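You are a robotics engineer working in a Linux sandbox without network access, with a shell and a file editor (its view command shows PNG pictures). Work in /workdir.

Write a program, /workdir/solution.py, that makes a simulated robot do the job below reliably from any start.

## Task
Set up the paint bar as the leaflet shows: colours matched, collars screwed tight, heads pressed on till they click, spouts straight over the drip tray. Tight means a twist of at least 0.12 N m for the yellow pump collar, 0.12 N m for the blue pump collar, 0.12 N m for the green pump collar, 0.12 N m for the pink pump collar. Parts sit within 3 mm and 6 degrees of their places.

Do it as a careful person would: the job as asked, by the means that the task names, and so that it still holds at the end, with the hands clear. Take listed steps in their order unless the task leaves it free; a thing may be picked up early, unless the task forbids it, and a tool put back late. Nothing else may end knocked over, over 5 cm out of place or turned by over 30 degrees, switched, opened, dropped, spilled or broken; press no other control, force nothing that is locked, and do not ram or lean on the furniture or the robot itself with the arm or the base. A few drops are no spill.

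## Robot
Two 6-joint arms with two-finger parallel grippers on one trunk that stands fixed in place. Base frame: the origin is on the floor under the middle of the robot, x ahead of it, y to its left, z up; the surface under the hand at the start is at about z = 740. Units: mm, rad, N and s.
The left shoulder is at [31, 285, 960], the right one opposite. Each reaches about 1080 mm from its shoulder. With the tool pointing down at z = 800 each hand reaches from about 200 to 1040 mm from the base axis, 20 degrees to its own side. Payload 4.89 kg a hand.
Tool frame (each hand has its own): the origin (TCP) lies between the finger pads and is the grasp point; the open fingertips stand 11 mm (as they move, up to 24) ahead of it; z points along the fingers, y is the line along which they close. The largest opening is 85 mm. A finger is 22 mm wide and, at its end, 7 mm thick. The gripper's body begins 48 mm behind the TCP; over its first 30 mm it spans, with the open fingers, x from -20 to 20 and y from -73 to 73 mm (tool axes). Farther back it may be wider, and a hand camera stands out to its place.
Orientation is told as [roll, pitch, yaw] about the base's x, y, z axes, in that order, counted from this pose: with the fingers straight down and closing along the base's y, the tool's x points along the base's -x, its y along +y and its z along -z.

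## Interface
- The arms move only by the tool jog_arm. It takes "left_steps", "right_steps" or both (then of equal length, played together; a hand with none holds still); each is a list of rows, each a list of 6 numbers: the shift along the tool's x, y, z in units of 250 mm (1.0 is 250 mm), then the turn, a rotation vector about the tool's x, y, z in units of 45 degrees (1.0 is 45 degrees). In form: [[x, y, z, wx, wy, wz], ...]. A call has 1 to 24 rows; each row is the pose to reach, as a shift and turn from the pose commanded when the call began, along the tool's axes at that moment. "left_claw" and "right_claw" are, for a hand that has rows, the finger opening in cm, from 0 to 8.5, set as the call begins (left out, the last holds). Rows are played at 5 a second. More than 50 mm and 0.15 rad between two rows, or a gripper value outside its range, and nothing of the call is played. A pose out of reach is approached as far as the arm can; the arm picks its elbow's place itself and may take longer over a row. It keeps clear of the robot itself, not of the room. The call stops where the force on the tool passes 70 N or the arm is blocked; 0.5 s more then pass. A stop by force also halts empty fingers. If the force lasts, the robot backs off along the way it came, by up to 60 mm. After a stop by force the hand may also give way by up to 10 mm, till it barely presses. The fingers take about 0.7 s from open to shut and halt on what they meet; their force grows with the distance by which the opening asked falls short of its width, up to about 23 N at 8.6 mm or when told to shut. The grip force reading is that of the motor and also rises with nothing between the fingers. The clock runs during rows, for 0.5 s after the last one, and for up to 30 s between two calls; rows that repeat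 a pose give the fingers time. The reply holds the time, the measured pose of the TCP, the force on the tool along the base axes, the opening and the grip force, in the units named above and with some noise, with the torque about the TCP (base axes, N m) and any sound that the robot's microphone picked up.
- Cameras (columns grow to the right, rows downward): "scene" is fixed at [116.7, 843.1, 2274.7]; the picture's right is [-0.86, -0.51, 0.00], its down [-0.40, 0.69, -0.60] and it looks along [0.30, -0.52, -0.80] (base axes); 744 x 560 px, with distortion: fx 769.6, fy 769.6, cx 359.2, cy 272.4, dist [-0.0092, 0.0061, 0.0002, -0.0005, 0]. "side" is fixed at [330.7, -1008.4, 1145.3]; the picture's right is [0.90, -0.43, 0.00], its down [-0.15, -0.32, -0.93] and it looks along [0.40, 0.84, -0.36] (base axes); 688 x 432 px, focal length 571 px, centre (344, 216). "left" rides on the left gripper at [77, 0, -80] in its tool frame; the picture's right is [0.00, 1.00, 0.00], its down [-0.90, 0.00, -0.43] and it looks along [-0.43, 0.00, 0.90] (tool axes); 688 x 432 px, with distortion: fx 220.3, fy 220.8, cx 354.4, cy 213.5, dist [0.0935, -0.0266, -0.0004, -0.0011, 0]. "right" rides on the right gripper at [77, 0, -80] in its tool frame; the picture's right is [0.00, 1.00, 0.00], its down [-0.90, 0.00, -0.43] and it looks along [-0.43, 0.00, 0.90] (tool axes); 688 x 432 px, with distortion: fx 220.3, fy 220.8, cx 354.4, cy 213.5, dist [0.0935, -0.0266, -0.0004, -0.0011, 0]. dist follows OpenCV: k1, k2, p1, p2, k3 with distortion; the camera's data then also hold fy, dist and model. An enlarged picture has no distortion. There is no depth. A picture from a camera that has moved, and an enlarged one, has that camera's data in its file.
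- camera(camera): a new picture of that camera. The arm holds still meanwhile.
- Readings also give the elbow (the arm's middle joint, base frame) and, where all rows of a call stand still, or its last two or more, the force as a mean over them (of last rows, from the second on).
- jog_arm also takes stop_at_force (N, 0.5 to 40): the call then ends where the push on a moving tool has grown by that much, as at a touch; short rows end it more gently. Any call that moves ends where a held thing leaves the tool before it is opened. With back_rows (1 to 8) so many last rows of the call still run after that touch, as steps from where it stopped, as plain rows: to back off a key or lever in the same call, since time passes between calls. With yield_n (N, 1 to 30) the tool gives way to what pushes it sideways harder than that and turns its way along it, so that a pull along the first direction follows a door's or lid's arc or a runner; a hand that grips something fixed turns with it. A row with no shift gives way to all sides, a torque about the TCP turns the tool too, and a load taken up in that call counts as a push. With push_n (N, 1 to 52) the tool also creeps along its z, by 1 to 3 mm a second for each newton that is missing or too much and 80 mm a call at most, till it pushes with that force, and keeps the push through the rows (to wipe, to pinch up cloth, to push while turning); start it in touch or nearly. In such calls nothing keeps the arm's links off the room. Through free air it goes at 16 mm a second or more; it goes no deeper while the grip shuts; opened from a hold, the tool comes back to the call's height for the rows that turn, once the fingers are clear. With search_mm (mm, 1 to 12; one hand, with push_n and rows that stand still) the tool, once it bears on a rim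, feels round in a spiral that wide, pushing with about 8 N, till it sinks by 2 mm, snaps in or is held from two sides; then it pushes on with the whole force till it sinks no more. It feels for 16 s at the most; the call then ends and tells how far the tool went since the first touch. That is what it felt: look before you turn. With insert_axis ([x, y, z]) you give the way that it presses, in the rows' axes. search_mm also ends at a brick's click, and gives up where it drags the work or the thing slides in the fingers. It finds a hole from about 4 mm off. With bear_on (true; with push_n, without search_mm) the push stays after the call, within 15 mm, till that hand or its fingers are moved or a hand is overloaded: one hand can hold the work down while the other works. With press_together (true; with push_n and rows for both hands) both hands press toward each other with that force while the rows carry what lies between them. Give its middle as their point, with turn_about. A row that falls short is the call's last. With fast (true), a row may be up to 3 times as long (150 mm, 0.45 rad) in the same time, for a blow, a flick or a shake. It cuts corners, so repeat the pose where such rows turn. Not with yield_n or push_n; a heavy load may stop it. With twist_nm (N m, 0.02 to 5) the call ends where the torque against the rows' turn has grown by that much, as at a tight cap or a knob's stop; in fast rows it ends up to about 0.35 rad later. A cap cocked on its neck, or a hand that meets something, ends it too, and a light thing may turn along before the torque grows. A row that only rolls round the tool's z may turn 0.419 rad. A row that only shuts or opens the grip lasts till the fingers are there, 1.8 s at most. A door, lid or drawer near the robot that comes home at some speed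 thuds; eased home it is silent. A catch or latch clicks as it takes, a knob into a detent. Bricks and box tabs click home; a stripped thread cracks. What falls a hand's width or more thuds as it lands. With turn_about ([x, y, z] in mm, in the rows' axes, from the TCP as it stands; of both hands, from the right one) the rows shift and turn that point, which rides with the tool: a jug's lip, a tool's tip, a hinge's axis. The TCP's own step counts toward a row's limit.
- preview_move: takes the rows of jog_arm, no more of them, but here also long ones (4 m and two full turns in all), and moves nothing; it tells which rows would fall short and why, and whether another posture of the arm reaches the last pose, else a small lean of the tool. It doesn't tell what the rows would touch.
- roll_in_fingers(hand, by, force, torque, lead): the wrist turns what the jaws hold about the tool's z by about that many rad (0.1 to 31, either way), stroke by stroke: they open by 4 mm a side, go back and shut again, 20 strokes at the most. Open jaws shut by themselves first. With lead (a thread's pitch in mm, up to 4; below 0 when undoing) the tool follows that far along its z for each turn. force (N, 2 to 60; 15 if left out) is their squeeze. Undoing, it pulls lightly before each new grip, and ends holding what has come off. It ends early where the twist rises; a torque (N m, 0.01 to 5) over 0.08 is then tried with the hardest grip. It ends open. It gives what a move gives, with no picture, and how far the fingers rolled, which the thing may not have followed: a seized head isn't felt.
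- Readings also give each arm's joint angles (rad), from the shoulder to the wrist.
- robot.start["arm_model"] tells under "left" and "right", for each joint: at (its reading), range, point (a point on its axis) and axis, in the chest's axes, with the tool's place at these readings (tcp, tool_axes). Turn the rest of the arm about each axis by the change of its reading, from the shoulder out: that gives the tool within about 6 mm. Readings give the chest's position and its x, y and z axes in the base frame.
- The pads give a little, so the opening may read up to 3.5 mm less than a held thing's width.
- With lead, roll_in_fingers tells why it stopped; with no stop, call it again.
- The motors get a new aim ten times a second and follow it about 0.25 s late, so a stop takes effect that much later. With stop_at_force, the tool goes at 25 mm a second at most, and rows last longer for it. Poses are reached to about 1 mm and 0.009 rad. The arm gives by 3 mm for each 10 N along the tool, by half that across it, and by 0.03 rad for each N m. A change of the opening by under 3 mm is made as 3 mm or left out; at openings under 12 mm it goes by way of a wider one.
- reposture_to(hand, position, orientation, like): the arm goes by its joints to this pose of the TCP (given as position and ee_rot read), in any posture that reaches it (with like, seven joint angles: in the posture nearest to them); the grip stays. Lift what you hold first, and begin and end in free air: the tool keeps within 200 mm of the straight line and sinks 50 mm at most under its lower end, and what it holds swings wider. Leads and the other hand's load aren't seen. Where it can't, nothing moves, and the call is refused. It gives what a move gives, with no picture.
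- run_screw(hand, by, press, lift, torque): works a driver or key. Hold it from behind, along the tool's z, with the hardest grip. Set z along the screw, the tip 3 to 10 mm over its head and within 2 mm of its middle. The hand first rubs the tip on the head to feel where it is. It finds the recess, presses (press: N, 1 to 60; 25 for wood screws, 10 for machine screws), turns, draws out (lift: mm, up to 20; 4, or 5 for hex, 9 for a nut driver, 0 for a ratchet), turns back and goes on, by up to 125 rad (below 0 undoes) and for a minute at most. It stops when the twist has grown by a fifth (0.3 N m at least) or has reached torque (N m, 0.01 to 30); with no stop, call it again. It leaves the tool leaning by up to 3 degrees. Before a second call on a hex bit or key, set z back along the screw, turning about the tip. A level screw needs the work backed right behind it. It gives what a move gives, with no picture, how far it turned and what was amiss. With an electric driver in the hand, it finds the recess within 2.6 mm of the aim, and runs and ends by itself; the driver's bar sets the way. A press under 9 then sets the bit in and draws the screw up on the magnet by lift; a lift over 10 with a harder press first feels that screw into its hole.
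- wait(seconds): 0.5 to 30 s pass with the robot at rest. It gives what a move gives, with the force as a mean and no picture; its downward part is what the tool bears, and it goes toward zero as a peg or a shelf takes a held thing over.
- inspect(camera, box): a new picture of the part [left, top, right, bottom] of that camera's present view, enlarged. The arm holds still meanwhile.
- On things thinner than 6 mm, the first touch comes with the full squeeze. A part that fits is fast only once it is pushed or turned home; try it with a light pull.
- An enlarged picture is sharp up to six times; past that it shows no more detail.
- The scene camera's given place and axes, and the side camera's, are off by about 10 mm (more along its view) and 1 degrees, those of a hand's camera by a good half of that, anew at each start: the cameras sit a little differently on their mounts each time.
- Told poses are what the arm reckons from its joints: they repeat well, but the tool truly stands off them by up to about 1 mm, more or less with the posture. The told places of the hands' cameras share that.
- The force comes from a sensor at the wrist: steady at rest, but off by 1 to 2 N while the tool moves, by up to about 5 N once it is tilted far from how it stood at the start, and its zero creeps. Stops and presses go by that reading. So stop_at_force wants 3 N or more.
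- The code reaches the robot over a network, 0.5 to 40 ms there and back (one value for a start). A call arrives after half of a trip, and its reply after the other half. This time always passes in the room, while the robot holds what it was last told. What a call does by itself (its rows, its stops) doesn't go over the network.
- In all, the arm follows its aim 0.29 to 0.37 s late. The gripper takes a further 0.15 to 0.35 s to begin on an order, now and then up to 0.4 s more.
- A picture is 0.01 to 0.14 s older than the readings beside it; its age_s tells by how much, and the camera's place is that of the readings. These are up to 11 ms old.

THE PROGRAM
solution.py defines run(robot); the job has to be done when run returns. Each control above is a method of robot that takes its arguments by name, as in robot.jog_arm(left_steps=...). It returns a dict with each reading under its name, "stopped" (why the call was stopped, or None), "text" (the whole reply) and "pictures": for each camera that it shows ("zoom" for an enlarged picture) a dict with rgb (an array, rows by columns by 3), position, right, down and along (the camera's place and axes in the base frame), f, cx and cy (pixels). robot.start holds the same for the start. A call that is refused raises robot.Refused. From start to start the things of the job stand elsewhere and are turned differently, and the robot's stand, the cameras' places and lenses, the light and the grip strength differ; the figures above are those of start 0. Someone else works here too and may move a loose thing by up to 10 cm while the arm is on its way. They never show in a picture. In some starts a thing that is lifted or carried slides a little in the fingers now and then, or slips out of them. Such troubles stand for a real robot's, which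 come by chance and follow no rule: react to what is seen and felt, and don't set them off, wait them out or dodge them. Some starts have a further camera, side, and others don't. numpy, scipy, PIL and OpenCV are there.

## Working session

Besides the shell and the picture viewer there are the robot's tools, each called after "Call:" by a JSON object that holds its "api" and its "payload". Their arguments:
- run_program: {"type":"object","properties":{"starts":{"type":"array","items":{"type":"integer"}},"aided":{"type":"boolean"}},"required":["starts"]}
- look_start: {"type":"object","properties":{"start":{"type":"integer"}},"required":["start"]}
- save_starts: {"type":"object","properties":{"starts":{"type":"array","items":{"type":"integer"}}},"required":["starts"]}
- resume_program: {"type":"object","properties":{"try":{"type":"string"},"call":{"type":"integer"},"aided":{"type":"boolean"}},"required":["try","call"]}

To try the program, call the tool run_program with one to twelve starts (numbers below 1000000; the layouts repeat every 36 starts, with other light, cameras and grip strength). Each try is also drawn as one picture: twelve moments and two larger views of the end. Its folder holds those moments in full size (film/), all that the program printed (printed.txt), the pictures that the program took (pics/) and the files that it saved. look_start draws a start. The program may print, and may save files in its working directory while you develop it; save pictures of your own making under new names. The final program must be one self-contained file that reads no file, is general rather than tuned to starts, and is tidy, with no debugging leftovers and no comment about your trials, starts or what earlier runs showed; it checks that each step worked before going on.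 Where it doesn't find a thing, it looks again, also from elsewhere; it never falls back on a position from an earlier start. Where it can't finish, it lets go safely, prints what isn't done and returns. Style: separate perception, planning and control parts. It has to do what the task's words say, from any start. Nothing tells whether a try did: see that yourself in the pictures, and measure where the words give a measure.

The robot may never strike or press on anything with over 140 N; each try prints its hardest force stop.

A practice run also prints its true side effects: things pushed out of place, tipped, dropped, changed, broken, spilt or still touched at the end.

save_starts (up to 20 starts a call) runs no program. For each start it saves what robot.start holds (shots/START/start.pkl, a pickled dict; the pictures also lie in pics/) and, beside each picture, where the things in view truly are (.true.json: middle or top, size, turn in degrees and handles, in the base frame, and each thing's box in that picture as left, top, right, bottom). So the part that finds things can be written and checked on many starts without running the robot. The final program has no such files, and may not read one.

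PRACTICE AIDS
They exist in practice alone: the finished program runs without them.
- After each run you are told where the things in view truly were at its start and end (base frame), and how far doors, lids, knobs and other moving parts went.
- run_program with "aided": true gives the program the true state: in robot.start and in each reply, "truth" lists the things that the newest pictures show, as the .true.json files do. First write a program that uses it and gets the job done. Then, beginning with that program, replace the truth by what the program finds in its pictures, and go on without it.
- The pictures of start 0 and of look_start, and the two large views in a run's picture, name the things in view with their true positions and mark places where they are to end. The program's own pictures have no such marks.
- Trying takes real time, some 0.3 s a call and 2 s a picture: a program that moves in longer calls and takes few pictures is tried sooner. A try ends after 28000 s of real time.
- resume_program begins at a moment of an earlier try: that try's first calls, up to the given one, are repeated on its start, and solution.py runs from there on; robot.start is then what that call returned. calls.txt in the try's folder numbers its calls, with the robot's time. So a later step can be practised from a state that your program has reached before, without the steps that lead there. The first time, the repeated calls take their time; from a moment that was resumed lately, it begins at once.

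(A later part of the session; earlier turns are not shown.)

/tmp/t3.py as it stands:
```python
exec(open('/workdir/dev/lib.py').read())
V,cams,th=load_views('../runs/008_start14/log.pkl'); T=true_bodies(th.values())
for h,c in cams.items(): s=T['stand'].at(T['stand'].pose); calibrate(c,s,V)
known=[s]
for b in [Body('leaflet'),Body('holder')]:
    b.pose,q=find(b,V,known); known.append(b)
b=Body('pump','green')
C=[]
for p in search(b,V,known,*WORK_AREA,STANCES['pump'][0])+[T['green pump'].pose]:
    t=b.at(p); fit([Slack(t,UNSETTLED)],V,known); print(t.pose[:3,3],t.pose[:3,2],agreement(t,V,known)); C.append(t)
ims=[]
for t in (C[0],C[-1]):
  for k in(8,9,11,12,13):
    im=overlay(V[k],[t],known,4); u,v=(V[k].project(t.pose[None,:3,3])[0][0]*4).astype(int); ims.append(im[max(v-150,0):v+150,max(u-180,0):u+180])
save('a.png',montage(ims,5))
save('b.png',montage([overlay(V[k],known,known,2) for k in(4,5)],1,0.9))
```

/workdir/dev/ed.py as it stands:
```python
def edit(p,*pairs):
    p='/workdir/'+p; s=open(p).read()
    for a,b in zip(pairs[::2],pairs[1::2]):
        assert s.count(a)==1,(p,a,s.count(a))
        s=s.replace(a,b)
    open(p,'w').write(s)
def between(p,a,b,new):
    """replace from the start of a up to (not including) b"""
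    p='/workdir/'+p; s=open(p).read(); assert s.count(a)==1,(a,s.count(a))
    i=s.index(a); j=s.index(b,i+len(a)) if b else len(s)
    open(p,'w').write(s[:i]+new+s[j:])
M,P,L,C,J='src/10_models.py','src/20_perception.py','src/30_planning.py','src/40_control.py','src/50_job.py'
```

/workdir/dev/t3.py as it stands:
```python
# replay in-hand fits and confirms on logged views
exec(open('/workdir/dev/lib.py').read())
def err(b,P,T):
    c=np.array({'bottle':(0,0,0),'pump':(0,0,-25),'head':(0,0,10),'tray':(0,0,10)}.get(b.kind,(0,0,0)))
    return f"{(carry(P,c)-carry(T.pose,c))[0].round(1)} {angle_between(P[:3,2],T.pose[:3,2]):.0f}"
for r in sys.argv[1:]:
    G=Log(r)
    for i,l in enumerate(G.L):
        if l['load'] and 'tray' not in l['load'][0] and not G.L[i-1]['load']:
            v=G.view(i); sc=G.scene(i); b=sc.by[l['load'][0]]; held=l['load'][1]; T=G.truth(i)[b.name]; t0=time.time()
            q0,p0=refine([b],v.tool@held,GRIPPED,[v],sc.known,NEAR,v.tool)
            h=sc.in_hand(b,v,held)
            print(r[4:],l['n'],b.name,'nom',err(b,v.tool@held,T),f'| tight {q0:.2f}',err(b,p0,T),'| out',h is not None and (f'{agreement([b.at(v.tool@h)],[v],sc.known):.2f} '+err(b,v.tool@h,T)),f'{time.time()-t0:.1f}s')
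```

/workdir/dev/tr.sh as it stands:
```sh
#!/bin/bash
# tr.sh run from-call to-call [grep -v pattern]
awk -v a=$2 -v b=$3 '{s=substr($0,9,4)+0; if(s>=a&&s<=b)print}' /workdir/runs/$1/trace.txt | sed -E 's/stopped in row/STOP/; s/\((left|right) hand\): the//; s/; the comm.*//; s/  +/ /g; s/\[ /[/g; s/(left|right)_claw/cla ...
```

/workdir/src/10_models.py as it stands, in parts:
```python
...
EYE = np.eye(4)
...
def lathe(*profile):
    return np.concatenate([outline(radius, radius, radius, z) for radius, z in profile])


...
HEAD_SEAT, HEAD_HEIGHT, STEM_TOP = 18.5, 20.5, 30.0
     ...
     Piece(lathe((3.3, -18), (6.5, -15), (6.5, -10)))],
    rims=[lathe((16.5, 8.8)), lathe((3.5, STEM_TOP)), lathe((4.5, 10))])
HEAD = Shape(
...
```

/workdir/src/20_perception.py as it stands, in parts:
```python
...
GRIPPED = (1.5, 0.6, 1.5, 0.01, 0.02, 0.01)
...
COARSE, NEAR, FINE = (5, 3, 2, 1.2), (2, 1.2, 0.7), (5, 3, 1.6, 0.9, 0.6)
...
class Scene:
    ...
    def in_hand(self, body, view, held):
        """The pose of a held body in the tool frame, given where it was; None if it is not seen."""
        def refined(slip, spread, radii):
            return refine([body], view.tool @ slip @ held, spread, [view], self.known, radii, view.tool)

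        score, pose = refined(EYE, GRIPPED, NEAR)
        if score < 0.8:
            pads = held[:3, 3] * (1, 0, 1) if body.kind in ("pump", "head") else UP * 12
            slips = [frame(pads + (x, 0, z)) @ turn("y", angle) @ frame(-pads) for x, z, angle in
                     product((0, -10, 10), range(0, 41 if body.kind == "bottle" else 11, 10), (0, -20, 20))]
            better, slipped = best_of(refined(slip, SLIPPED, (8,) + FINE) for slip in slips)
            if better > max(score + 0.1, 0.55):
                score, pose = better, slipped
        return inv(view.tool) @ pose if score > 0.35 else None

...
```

```bash
cd /workdir && python - <<'E'
exec(open('dev/ed.py').read())
edit(M,"rims=[lathe((16.5, 8.8)), lathe((3.5, STEM_TOP)), lathe((4.5, 10))])","rims=[lathe((15.8, 10)), lathe((4.5, 10))])")
edit(P,"score, pose = refined(EYE, GRIPPED, NEAR)","score, pose = refined(EYE, GRIPPED, FINE[1:])")
E
python dev/t3.py 009_start3 009_start17 009_start25 011_start3 011_start17 011_start25 | cut -c1-170; dev/tr.sh 011_start3 85 160 'view|misplacement'
```

```text
start3 34 blue bottle nom [-0.7  0.1 -0.2] 0 | tight 0.77 [ 0.5 -0.3 -0.4] 0 | out 0.77 [ 0.5 -0.3 -0.4] 0 1.8s
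start3 58 yellow bottle nom [-0.5  0.1 -0.7] 1 | tight 0.83 [ 1.1 -0.1 -0.7] 1 | out 0.83 [ 1.1 -0.1 -0.6] 1 0.1s
start3 79 green bottle nom [-0.1  0.1  0.7] 0 | tight 0.77 [-0.2 -0.1 -0.6] 0 | out 0.76 [-0.2 -0.1 -0.6] 0 1.8s
start3 110 pink bottle nom [-1.1  0.  -0.3] 0 | tight 0.90 [ 0.2  0.2 -0.7] 0 | out 0.90 [ 0.2  0.2 -0.7] 0 0.1s
start17 34 pink bottle nom [-0.3 -0.9 -0.2] 0 | tight 0.84 [-1.   0.9 -0.1] 0 | out 0.84 [-1.   0.9 -0.1] 0 0.1s
start17 58 blue bottle nom [-1.7 -0.9  1.1] 0 | tight 0.52 [-2.4  0.2  3.3] 2 | out 0.79 [-1.1  0.8  0.3] 0 1.7s
start17 79 yellow bottle nom [-0.2 -1.  -0.9] 1 | tight 0.81 [-0.8  0.8  0.1] 1 | out 0.81 [-0.8  0.8  0.1] 1 0.1s
start17 102 green bottle nom [ 0.4 -0.7 -0.8] 0 | tight 0.71 [ 0.6  0.8 -0.4] 1 | out 0.71 [ 0.7  0.8 -0.4] 1 1.8s
start25 34 green bottle nom [ 0.7  0.1 -0.3] 0 | tight 0.81 [1.5 0.4 0.4] 0 | out 0.81 [1.5 0.4 0.4] 0 0.1s
start25 56 blue bottle nom [-1.4 -0.7 28.1] 0 | tight 0.46 [ 0.6  0.3 26.1] 1 | out 0.85 [-0.1  0.1  0.5] 0 1.8s
start25 78 blue bottle nom [-0.  -0.5  4.1] 1 | tight 0.76 [1.7 0.6 1.7] 1 | out 0.85 [1.4 0.6 0.7] 1 0.1s
start25 102 pink bottle nom [ 0.7 -0.5  1.2] 0 | tight 0.82 [-0.1 -0.1  0.6] 0 | out 0.82 [-0.1 -0.1  0.6] 0 0.1s
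start25 130 yellow bottle nom [ 0.1 -1.4  0.8] 1 | tight 0.91 [-0.  -0.1  0.6] 0 | out 0.91 [-0.1 -0.1  0.7] 0 0.1s
start3 33 blue bottle nom [-0.9 -0.7  0.3] 1 | tight 0.80 [-0.6 -1.2 -0.6] 1 | out 0.80 [-0.6 -1.2 -0.6] 1 0.1s
start3 47 green bottle nom [ 0.1 -0.1  0. ] 0 | tight 0.78 [ 0.8 -0.2 -0.6] 0 | out 0.75 [ 1.  -0.3 -0.7] 0 1.9s
start3 62 yellow bottle nom [-0.7 -0.4  0.9] 0 | tight 0.87 [ 0.2 -0.6 -0.3] 0 | out 0.87 [ 0.2 -0.6 -0.3] 0 0.1s
start3 77 pink bottle nom [-0.7 -0.5 -0. ] 0 | tight 0.88 [-0.6 -0.4 -0.2] 0 | out 0.87 [-0.7 -0.4 -0.2] 0 0.1s
start3 93 blue pump nom [-0.5 -0.1  1.1] 1 | tight 0.82 [-1.1  0.4 -0.1] 0 | out 0.82 [-1.   0.4 -0.1] 0 0.1s
start3 340 green pump nom [ 0.3 -0.8  1. ] 0 | tight 0.89 [-1.   0.1 -0. ] 0 | out 0.89 [-1.   0.1 -0. ] 0 0.1s
start3 583 yellow pump nom [-0.2 -0.6  2.6] 1 | tight 0.87 [ 1.  -0.6 -0.8] 0 | out 0.88 [ 1.  -0.6 -0.8] 0 0.1s
start3 828 pink pump nom [0.4 0.3 1.2] 1 | tight 0.90 [ 1.  -0.5  0.6] 1 | out 0.90 [ 1.  -0.5  0.7] 1 0.1s
start3 841 pink pump nom [-0.2 -0.3  2.1] 1 | tight 0.88 [-0.7  0.7  0.6] 1 | out 0.88 [-0.7  0.7  0.6] 1 0.1s
start17 33 pink bottle nom [-1.4 -1.1  0.3] 0 | tight 0.81 [-0.8  0.6 -0.2] 0 | out 0.80 [-0.8  0.6 -0.2] 0 1.8s
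start17 47 blue bottle nom [ 0.1 -0.3 -0.1] 0 | tight 0.81 [-0.   1.2 -0.3] 0 | out 0.81 [-0.   1.2 -0.3] 0 0.1s
start17 62 green bottle nom [ 0.3 -0.7  0. ] 0 | tight 0.77 [ 0.3  0.2 -0. ] 1 | out 0.74 [ 1.4  0.6 -0.3] 1 1.9s
start17 76 yellow bottle nom [ 1.8 -0.7  0.3] 2 | tight 0.80 [0.7 1.2 0. ] 2 | out 0.79 [0.7 1.1 0. ] 2 1.8s
start17 90 yellow pump nom [ 1.1 -0.4  0.7] 1 | tight 0.85 [0.2 1.1 0.3] 1 | out 0.85 [0.2 1.1 0.3] 1 0.1s
start17 332 blue pump nom [-0.3  0.1  1.6] 0 | tight 0.84 [-1.9  0.5  0.1] 1 | out 0.88 [-1.8  0.5  0.1] 0 0.1s
start17 572 green pump nom [-0.2  0.1 -0.6] 1 | tight 0.83 [ 1.4 -0.9 -1.8] 2 | out 0.83 [ 1.4 -0.9 -1.9] 2 0.1s
start17 812 pink pump nom [-1.3 -0.7 -0.4] 1 | tight 0.92 [-0.7 -1.1  0.2] 0 | out 0.93 [-0.7 -1.1  0.2] 0 0.1s
start17 826 pink pump nom [-1.2  0.1  1.3] 0 | tight 0.85 [-1.8  0.4 -0.4] 0 | out 0.85 [-1.8  0.4 -0.4] 0 0.1s
start25 46 green bottle nom [ 1.6 -0.6  5.1] 1 | tight 0.50 [2.2 0.  4.3] 1 | out 0.83 [ 3.1 -0.   0.2] 2 1.9s
start25 60 blue bottle nom [ 0.7 -0.2  0.9] 0 | tight 0.82 [1.3 0.2 0.5] 0 | out 0.82 [1.3 0.2 0.5] 0 0.1s
start25 74 yellow bottle nom [0.4 0.  0.8] 1 | tight 0.85 [0.7 0.6 0.9] 1 | out 0.85 [0.7 0.6 0.9] 1 0.0s
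start25 88 pink bottle nom [ 0.3 -0.4  0.7] 0 | tight 0.82 [0.8 0.2 1.3] 0 | out 0.82 [0.8 0.2 1.3] 0 0.0s
start25 102 pink pump nom [ 0.  -0.1  1.3] 1 | tight 0.81 [1.  0.6 1.3] 0 | out 0.80 [1.  0.6 1.4] 0 0.1s
start25 343 green pump nom [-13.8   8.   -1.3] 20 | tight 0.43 [-13.4   6.9  -1.3] 21 | out 0.94 [-0.8 -0.3 -0.4] 39 0.9s
start25 597 yellow pump nom [-0.2  1.9  1.3] 1 | tight 0.56 [-1.3  1.3  6. ] 4 | out 0.88 [-1.  -0.3 -1.1] 1 0.1s
start25 842 blue pump nom [ 0.1 -0.2  1. ] 1 | tight 0.55 [-1.9  0.4 -1. ] 2 | out 0.73 [-7.1  0.4 -2.5] 33 0.6s
start25 857 blue pump nom [1.  0.3 2.1] 1 | tight 0.57 [ 0.4 -0.6  2.8] 1 | out 0.88 [-0.3 -0.8  0.2] 1 0.1s
 155.6 # 85 > r 16 {claw: 5.0} [608.0, -422.9, 800.2] [0.2 54. 90.6] F [-0.1, -1.3, -2.8] Tz 0.01 gap 50.5 
 155.6 # 86 confirm blue pump True q=0.88 [608.5 -481.5 756.5]/[-68. 67.5 70.6] est-true [-0.4 1.5 -0.4] true [609.0, -508.0, 756.0] yaw -179.0 tilt 88
 156.6 # 87 > r 1 [608.1, -438.7, 789.2] [-0.2 53.2 90.3] F [-0.3, -1.0, -2.4] Tz 0.02 gap 50.5 
 158.8 # 88 > r 8 {saf: 6} [608.1, -470.5, 765.3] [0.2 52.7 90.5] F [0.0, -0.8, -2.9] Tz 0.0 gap 50.5 
 160.9 # 89 > r 1 {claw: 0.0} [608.0, -470.6, 765.3] [0.2 52.8 90.5] F [0.2, -1.0, -2.8] Tz -0.02 gap 32.3 
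 162.6 # 90 > r 5 [608.3, -470.8, 813.9] [0.2 52.7 90.6] F [0.2, -1.3, -3.1] Tz -0.04 gap 32.3 
 167.2 # 91 > r 20 [704.8, -105.9, 981.6] [-22.7 -23.4 25.2] F [-0.2, 0.4, -2.3] Tz 0.0 gap 32.3 
 169.3 # 92 > r 7 [733.0, -1.1, 955.5] [0. -35.7 -0.2] F [-0.6, 1.3, -2.8] Tz -0.07 gap 32.3 
 169.3 # 92 insert blue pump
 169.3 # 92 line_up blue pump 26.00
 169.3 # 93 in_hand blue pump q=0.76 [-0.3 0.9 2.5]/[0.3 1.3 -0.2] d [-0. 0.8 2.5] est-true [0.4 0.5 -0.9] true [742.0, -1.0, 918.0] yaw 105.0 tilt 0
 169.3 # 93 confirm blue bottle True q=0.94 [739.5 -0.2 748.1]/[0.1 0.6 0.2] est-true [-1. 0.7 0.6] true [741.0, -1.0, 797.0] yaw -90.0 tilt 0
 170.3 # 94 > r 1 [730.7, -1.5, 955.8] [0.5 -36.6 0. ] F [-0.7, 1.4, -2.6] Tz -0.09 gap 32.3 
 173.9 # 95 > r 15 {saf: 6} [731.0, -1.4, 882.2] [0.5 -36.6 -0.5] F [-1.6, 1.6, -2.5] Tz -0.11 gap 32.3 
 173.9 # 95 line_up blue pump 23.00
 173.9 # 96 in_hand blue pump q=0.77 [-5.9 0.1 8.3]/[0.6 5.1 -0.6] d [-4.4 -0.1 8.2] est-true [7.2 -0. -4.9] true [740.0, -1.0, 845.0] yaw 105.0 tilt 1
 173.9 # 96 confirm blue bottle True q=0.85 [739.6 -0.2 748.2]/[0.2 0.6 0.9] est-true [-0.9 0.6 0.7] true [741.0, -1.0, 797.0] yaw -90.0 tilt 0
 174.9 # 97 > r 1 [721.5, -1.4, 881.8] [1.7 -42. -1.3] F [-0.4, 1.4, -3.0] Tz -0.14 gap 32.3 
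 176.4 # 98 > r 10 {saf: 4.5} [721.1, -1.6, 877.1] [1.7 -41.9 -1.2] F [-0.6, 1.7, -1.8] Tz -0.12 gap 32.3 STOP 5 force
 177.2 # 99 > r 1 [721.1, -1.6, 882.1] [1.7 -41.9 -1.2] F [-0.8, 1.6, -3.2] Tz -0.16 gap 32.3 
 177.2 # 99 line_up blue pump 23.00
 177.2 #100 in_hand blue pump q=0.81 [0.2 -0.2 0.5]/[-0.1 -1.4 0. ] d [-0.4 -0.2 0.4] est-true [8.3 0.3 -3.3] true [734.0, -1.0, 845.0] yaw 105.0 tilt 6
 177.2 #100 confirm blue bottle True q=0.74 [739.5 -0.2 747.9]/[0.1 0.2 0.1] est-true [-0.4 0.7 -0.6] true [740.0, -1.0, 798.0] yaw -90.0 tilt 1
 178.2 #101 > r 1 [719.7, -1.5, 882.3] [1.6 -40.4 -1.3] F [1.1, 0.7, -2.9] Tz -0.18 gap 32.3 
 179.7 #102 > r 10 {saf: 4.5} [720.2, -1.5, 877.5] [1.7 -40.3 -1.3] F [-0.5, 0.3, -1.4] Tz -0.04 gap 32.3 STOP 5 force
 196.9 #103 > r 3 {push_n: 9, search_mm: 3} [722.3, -2.7, 877.1] [1.4 -40.6 -0.8] F [0.0, -0.1, 7.2] Tz -0.11 gap 32.3 the right tool went since the first touch: [2.3, -1.3, -0.3]
 197.8 #104 > r 1 [722.3, -2.5, 877.6] [1.7 -39.9 -1.9] F [-0.8, 1.1, -2.6] Tz -0.06 gap 32.3 
 197.8 #104 line_up blue pump 23.00
 197.8 #105 in_hand blue pump q=0.75 [3.5 0.3 -7.6]/[-0.6 5.3 0.5] d [5.8 0.5 -7.3] est-true [-3.4 1.1 -2.6] true [734.0, -2.0, 841.0] yaw 104.0 tilt 4
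 197.8 #105 confirm blue bottle True q=0.80 [739.3 -0.6 747.8]/[0.2 0. 0.6] est-true [-0.7 0.2 -0.7] true [740.0, -1.0, 798.0] yaw -90.0 tilt 1
 199.0 #106 > r 2 [726.1, -1.6, 879.8] [0.4 -45.5 -0.5] F [-4.1, 1.0, -4.0] Tz -0.12 gap 32.3 
 200.5 #107 > r 9 {saf: 4.5} [727.2, -1.2, 873.8] [0.5 -45.9 -0.6] F [-0.9, 2.1, -3.3] Tz -0.18 gap 32.3 STOP 5 force
 202.2 #108 > r 8 {saf: 9} [727.6, -1.8, 866.9] [0.5 -46. -0.6] F [-0.8, 1.4, -1.0] Tz -0.07 gap 32.3 STOP 6 force
 202.2 #108 let_go
 203.7 #109 > r 1 {claw: 4.5} [727.5, -1.8, 866.9] [0.5 -46. -0.6] F [-1.6, 1.1, -2.3] Tz -0.07 gap 45.2 
 204.9 #110 > r 3 [683.9, -2.1, 907.7] [0.6 -46. -0.6] F [-0.9, 1.7, -3.5] Tz -0.15 gap 45.2 
 204.9 #111 confirm stand True q=0.92 [708.2 -40. 739.6]/[0.1 -0.1 0. ] est-true [-0.8 0. -0.4] true [709.0, -40.0, 758.0] yaw -90.0 tilt 0
 204.9 #111 confirm blue pump True q=0.84 [739.3 -1.3 855.9]/[-0.2 -4. -0.4] est-true [0. -0.5 -0. ] true [741.0, -1.0, 831.0] yaw 105.0 tilt 6
 204.9 #111 screw blue pump
 209.9 #112 > r 20 {claw: 4.8} [723.5, -1.4, 921.0] [-8.8 8.5 134.4] F [-0.3, 0.9, -0.7] Tz -0.02 gap 48.3 
 212.6 #113 > r 10 {claw: 4.8} [739.6, -1.2, 917.6] [0. 0.1 -175.2] F [-0.7, -0.2, 0.1] Tz 0.03 gap 48.3 
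 212.6 #114 confirm blue bottle True q=0.58 [738.4 -1.7 747.7]/[0.3 0.3 0.3] est-true [-2.4 -1. 0.2] true [741.0, -1.0, 797.0] yaw -90.0 tilt 0
 212.6 #114 confirm blue pump True q=0.67 [739. -2. 856.1]/[-0.1 -5.4 -0.1] est-true [0.3 -1.1 0.2] true [741.0, -1.0, 831.0] yaw 105.0 tilt 6
 213.5 #115 > r 1 [739.0, -1.9, 894.3] [0. 0.1 -175.2] F [-0.6, -0.1, -0.2] Tz 0.03 gap 48.3 
 215.2 #116 > r 5 {saf: 8} [739.2, -2.1, 872.2] [0. 0.1 -175.2] F [-0.7, 0.2, 0.2] Tz 0.02 gap 48.3 
 216.8 #117 > r 1 {claw: 0.0} [739.2, -2.1, 872.3] [0. 0.1 -175.1] F [-0.9, 0.1, 0.6] Tz 0.04 gap 32.3 
 218.1 #118 > r 3 {push_n: 4} [739.1, -2.0, 872.1] [-0.1 0.1 -175.1] F [-1.5, -0.1, 4.4] Tz 0.04 gap 32.3 
 223.1 #119 > r 21 {twist_nm: 0.09, push_n: 4} [740.3, -2.1, 864.8] [-0.2 0.3 -115.3] F [2.0, 1.3, 3.8] Tz 0.04 gap 31.9 
 224.7 #120 > r 1 {claw: 4.3} [740.4, -2.2, 864.8] [-0.2 0.3 -115.5] F [-0.4, 0.4, 0.0] Tz 0.04 gap 43.3 
 228.2 #121 > r 14 [737.7, -4.0, 863.4] [0. 0.1 -174.6] F [-0.3, -0.5, 0.3] Tz 0.02 gap 43.3 
 229.0 #122 > r 1 {saf: 8} [738.1, -2.6, 863.3] [0. 0.1 -174.7] F [0.3, 0.3, 0.0] Tz 0.02 gap 43.3 
 230.5 #123 > r 1 {claw: 0.0} [738.0, -2.4, 863.4] [0.1 0. -174.7] F [-0.4, 0.7, 0.6] Tz 0.02 gap 32.3 
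 231.8 #124 > r 3 {push_n: 4} [738.0, -2.1, 863.3] [0.2 0. -174.7] F [-0.9, 1.0, 4.5] Tz 0.0 gap 32.3 
 237.4 #125 > r 21 {twist_nm: 0.09, push_n: 4} [739.7, -3.3, 861.0] [0.2 0.2 -114.7] F [0.9, 0.9, 3.6] Tz 0.05 gap 32.3 
 238.7 #126 > r 1 {claw: 4.3} [739.0, -3.1, 859.2] [-0.1 -0.1 -114.7] F [0.1, 0.4, 0.4] Tz 0.01 gap 43.3 
 242.1 #127 > r 14 [737.4, -2.7, 858.9] [0.2 0.2 -174.8] F [0.0, 0.3, 0.2] Tz 0.02 gap 43.3 
 243.0 #128 > r 1 {saf: 8} [738.3, -2.2, 859.9] [0.2 0.2 -175. ] F [0.1, -0.5, -0.4] Tz 0.01 gap 43.3 
 244.2 #129 > r 1 {claw: 0.0} [738.6, -1.9, 860.9] [0.4 -0.1 -175. ] F [-0.5, 0.7, 2.6] Tz 0.02 gap 32.7 
 245.5 #130 > r 3 {push_n: 4} [738.6, -1.8, 860.8] [0.4 -0.1 -175. ] F [-0.4, 0.6, 4.5] Tz 0.01 gap 32.7 
 250.8 #131 > r 21 {twist_nm: 0.09, push_n: 4} [739.7, -2.8, 858.6] [0.6 0.1 -114.9] F [2.7, -0.1, 3.9] Tz 0.02 gap 32.7 
 252.4 #132 > r 1 {claw: 4.3} [739.6, -2.8, 858.5] [0.6 0.2 -114.9] F [-0.4, 0.2, 0.0] Tz 0.02 gap 43.3 
 255.9 #133 > r 14 [737.0, -2.6, 856.4] [0.4 -0.3 -175.2] F [-1.1, 0.3, 0.2] Tz 0.01 gap 43.3 
 256.7 #134 > r 1 {saf: 8} [737.9, -2.3, 857.5] [-0.3 0. -175.3] F [-0.6, 0.1, 0.3] Tz 0.0 gap 43.3 
 258.0 #135 > r 1 {claw: 0.0} [738.6, -2.0, 857.4] [-0.2 -0.1 -175.3] F [-0.4, -0.2, -0.1] Tz 0.03 gap 32.3 
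 259.3 #136 > r 3 {push_n: 4} [738.7, -1.9, 857.4] [-0.2 0. -175.3] F [-1.7, -1.0, 5.7] Tz 0.01 gap 32.3 
 262.1 #137 > r 21 {twist_nm: 0.09, push_n: 4} [740.2, -0.9, 857.1] [-0.6 -0.3 70.5] F [0.3, 1.7, 1.4] Tz -0.09 gap 32.3 STOP 10 torque grew by the amount asked
 264.1 #138 > r 11 {twist_nm: 0.2} [740.5, -0.7, 856.9] [-0.4 -0.2 61.8] F [-1.1, 0.2, -0.7] Tz 0.01 gap 32.3 STOP 6 torque grew by the amount asked
 265.4 #139 > r 1 {claw: 4.3} [740.5, -0.7, 856.9] [-0.4 -0.1 61.9] F [-0.9, -0.5, -0.6] Tz 0.03 gap 43.3 
 267.3 #140 > r 6 [736.9, -2.1, 856.5] [-0.3 -0.2 -174.8] F [0.0, 0.4, 0.6] Tz 0.02 gap 43.3 
 268.1 #141 > r 1 {saf: 8} [739.0, -2.0, 857.7] [0.1 0. -174.9] F [-0.5, 0.3, 0.0] Tz 0.01 gap 43.3 
 270.0 #142 > r 1 {claw: 0.0} [738.9, -1.8, 857.4] [0.1 0. -174.9] F [-0.6, 1.1, 0.7] Tz 0.01 gap 32.3 
 271.3 #143 > r 3 {push_n: 4} [739.0, -1.7, 857.3] [0.2 0. -174.9] F [-1.2, 0.6, 4.3] Tz 0.02 gap 32.3 
 272.2 #144 > r 21 {twist_nm: 0.09, push_n: 4} [739.2, -1.2, 856.8] [0.1 0.1 178.8] F [0.1, 1.1, -0.7] Tz -0.18 gap 32.3 STOP 3 torque grew by the amount asked
 273.6 #145 > r 11 {twist_nm: 0.2} [739.2, -1.1, 856.8] [0.1 0.1 174.5] F [-0.5, 0.0, -0.1] Tz -0.01 gap 32.3 STOP 5 torque grew by the amount asked
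 274.6 #146 > r 1 {claw: 4.3} [739.2, -1.0, 856.8] [0.1 0.1 174.6] F [-0.3, 0.1, -0.1] Tz 0.01 gap 43.3 
 275.5 #147 > r 1 [739.2, -1.0, 856.8] [0.1 0.1 -174.9] F [-0.6, 0.7, 0.1] Tz 0.0 gap 43.3 
 276.4 #148 > r 1 {saf: 8} [738.7, -2.5, 856.6] [0.1 0. -175. ] F [-0.4, 0.5, 0.3] Tz 0.01 gap 43.3 
 278.2 #149 > r 1 {claw: 0.0} [738.6, -2.2, 856.8] [0. 0.1 -175. ] F [-0.8, 1.0, 0.7] Tz 0.01 gap 32.7 
 279.5 #150 > r 3 {push_n: 4} [738.7, -2.0, 856.7] [0.1 0.1 -175. ] F [-0.9, 0.5, 4.4] Tz -0.01 gap 32.7 
 280.4 #151 > r 21 {twist_nm: 0.09, push_n: 4} [738.7, -1.4, 856.3] [0. 0.1 -177.5] F [0.6, 1.1, -0.3] Tz -0.2 gap 32.3 STOP 2 torque grew by the amount asked
 281.8 #152 > r 11 {twist_nm: 0.2} [738.7, -1.2, 856.2] [0. 0.1 177.6] F [-0.1, 0.6, -0.2] Tz 0.0 gap 32.3 STOP 5 torque grew by the amount asked
 283.0 #153 > r 1 {claw: 4.3} [738.7, -1.2, 856.2] [0. 0.1 177.6] F [-0.1, 1.1, -0.5] Tz 0.02 gap 43.3 
 283.9 #154 > r 1 [738.7, -1.2, 856.2] [0.1 0.1 -175. ] F [-0.4, -0.4, -0.5] Tz 0.01 gap 43.3 
 284.7 #155 > r 1 {saf: 8} [738.7, -2.2, 856.3] [0. 0.1 -175.1] F [0.0, 0.1, -0.5] Tz 0.0 gap 43.3 
 286.8 #156 > r 1 {claw: 0.0} [738.7, -2.1, 856.4] [0. 0.1 -175.1] F [0.0, 1.1, 0.3] Tz 0.0 gap 32.7 
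 288.1 #157 > r 3 {push_n: 4} [738.8, -1.9, 856.4] [0.1 0.1 -175.1] F [-1.5, 0.2, 5.4] Tz 0.0 gap 32.7 
 289.0 #158 > r 21 {twist_nm: 0.09, push_n: 4} [738.9, -1.3, 856.2] [0. 0.1 -179.2] F [-1.2, 1.2, 0.2] Tz -0.2 gap 31.9 STOP 2 torque grew by the amount asked
 290.3 #159 > r 11 {twist_nm: 0.2} [738.9, -1.3, 856.1] [0.1 0.2 176.1] F [0.2, 0.3, -0.2] Tz 0.0 gap 31.9 STOP 5 torque grew by the amount asked
 291.4 #160 > r 1 {claw: 4.3} [738.9, -1.2, 856.1] [0.1 0.2 176.1] F [0.2, 0.0, 0.2] Tz 0.02 gap 43.3 
```

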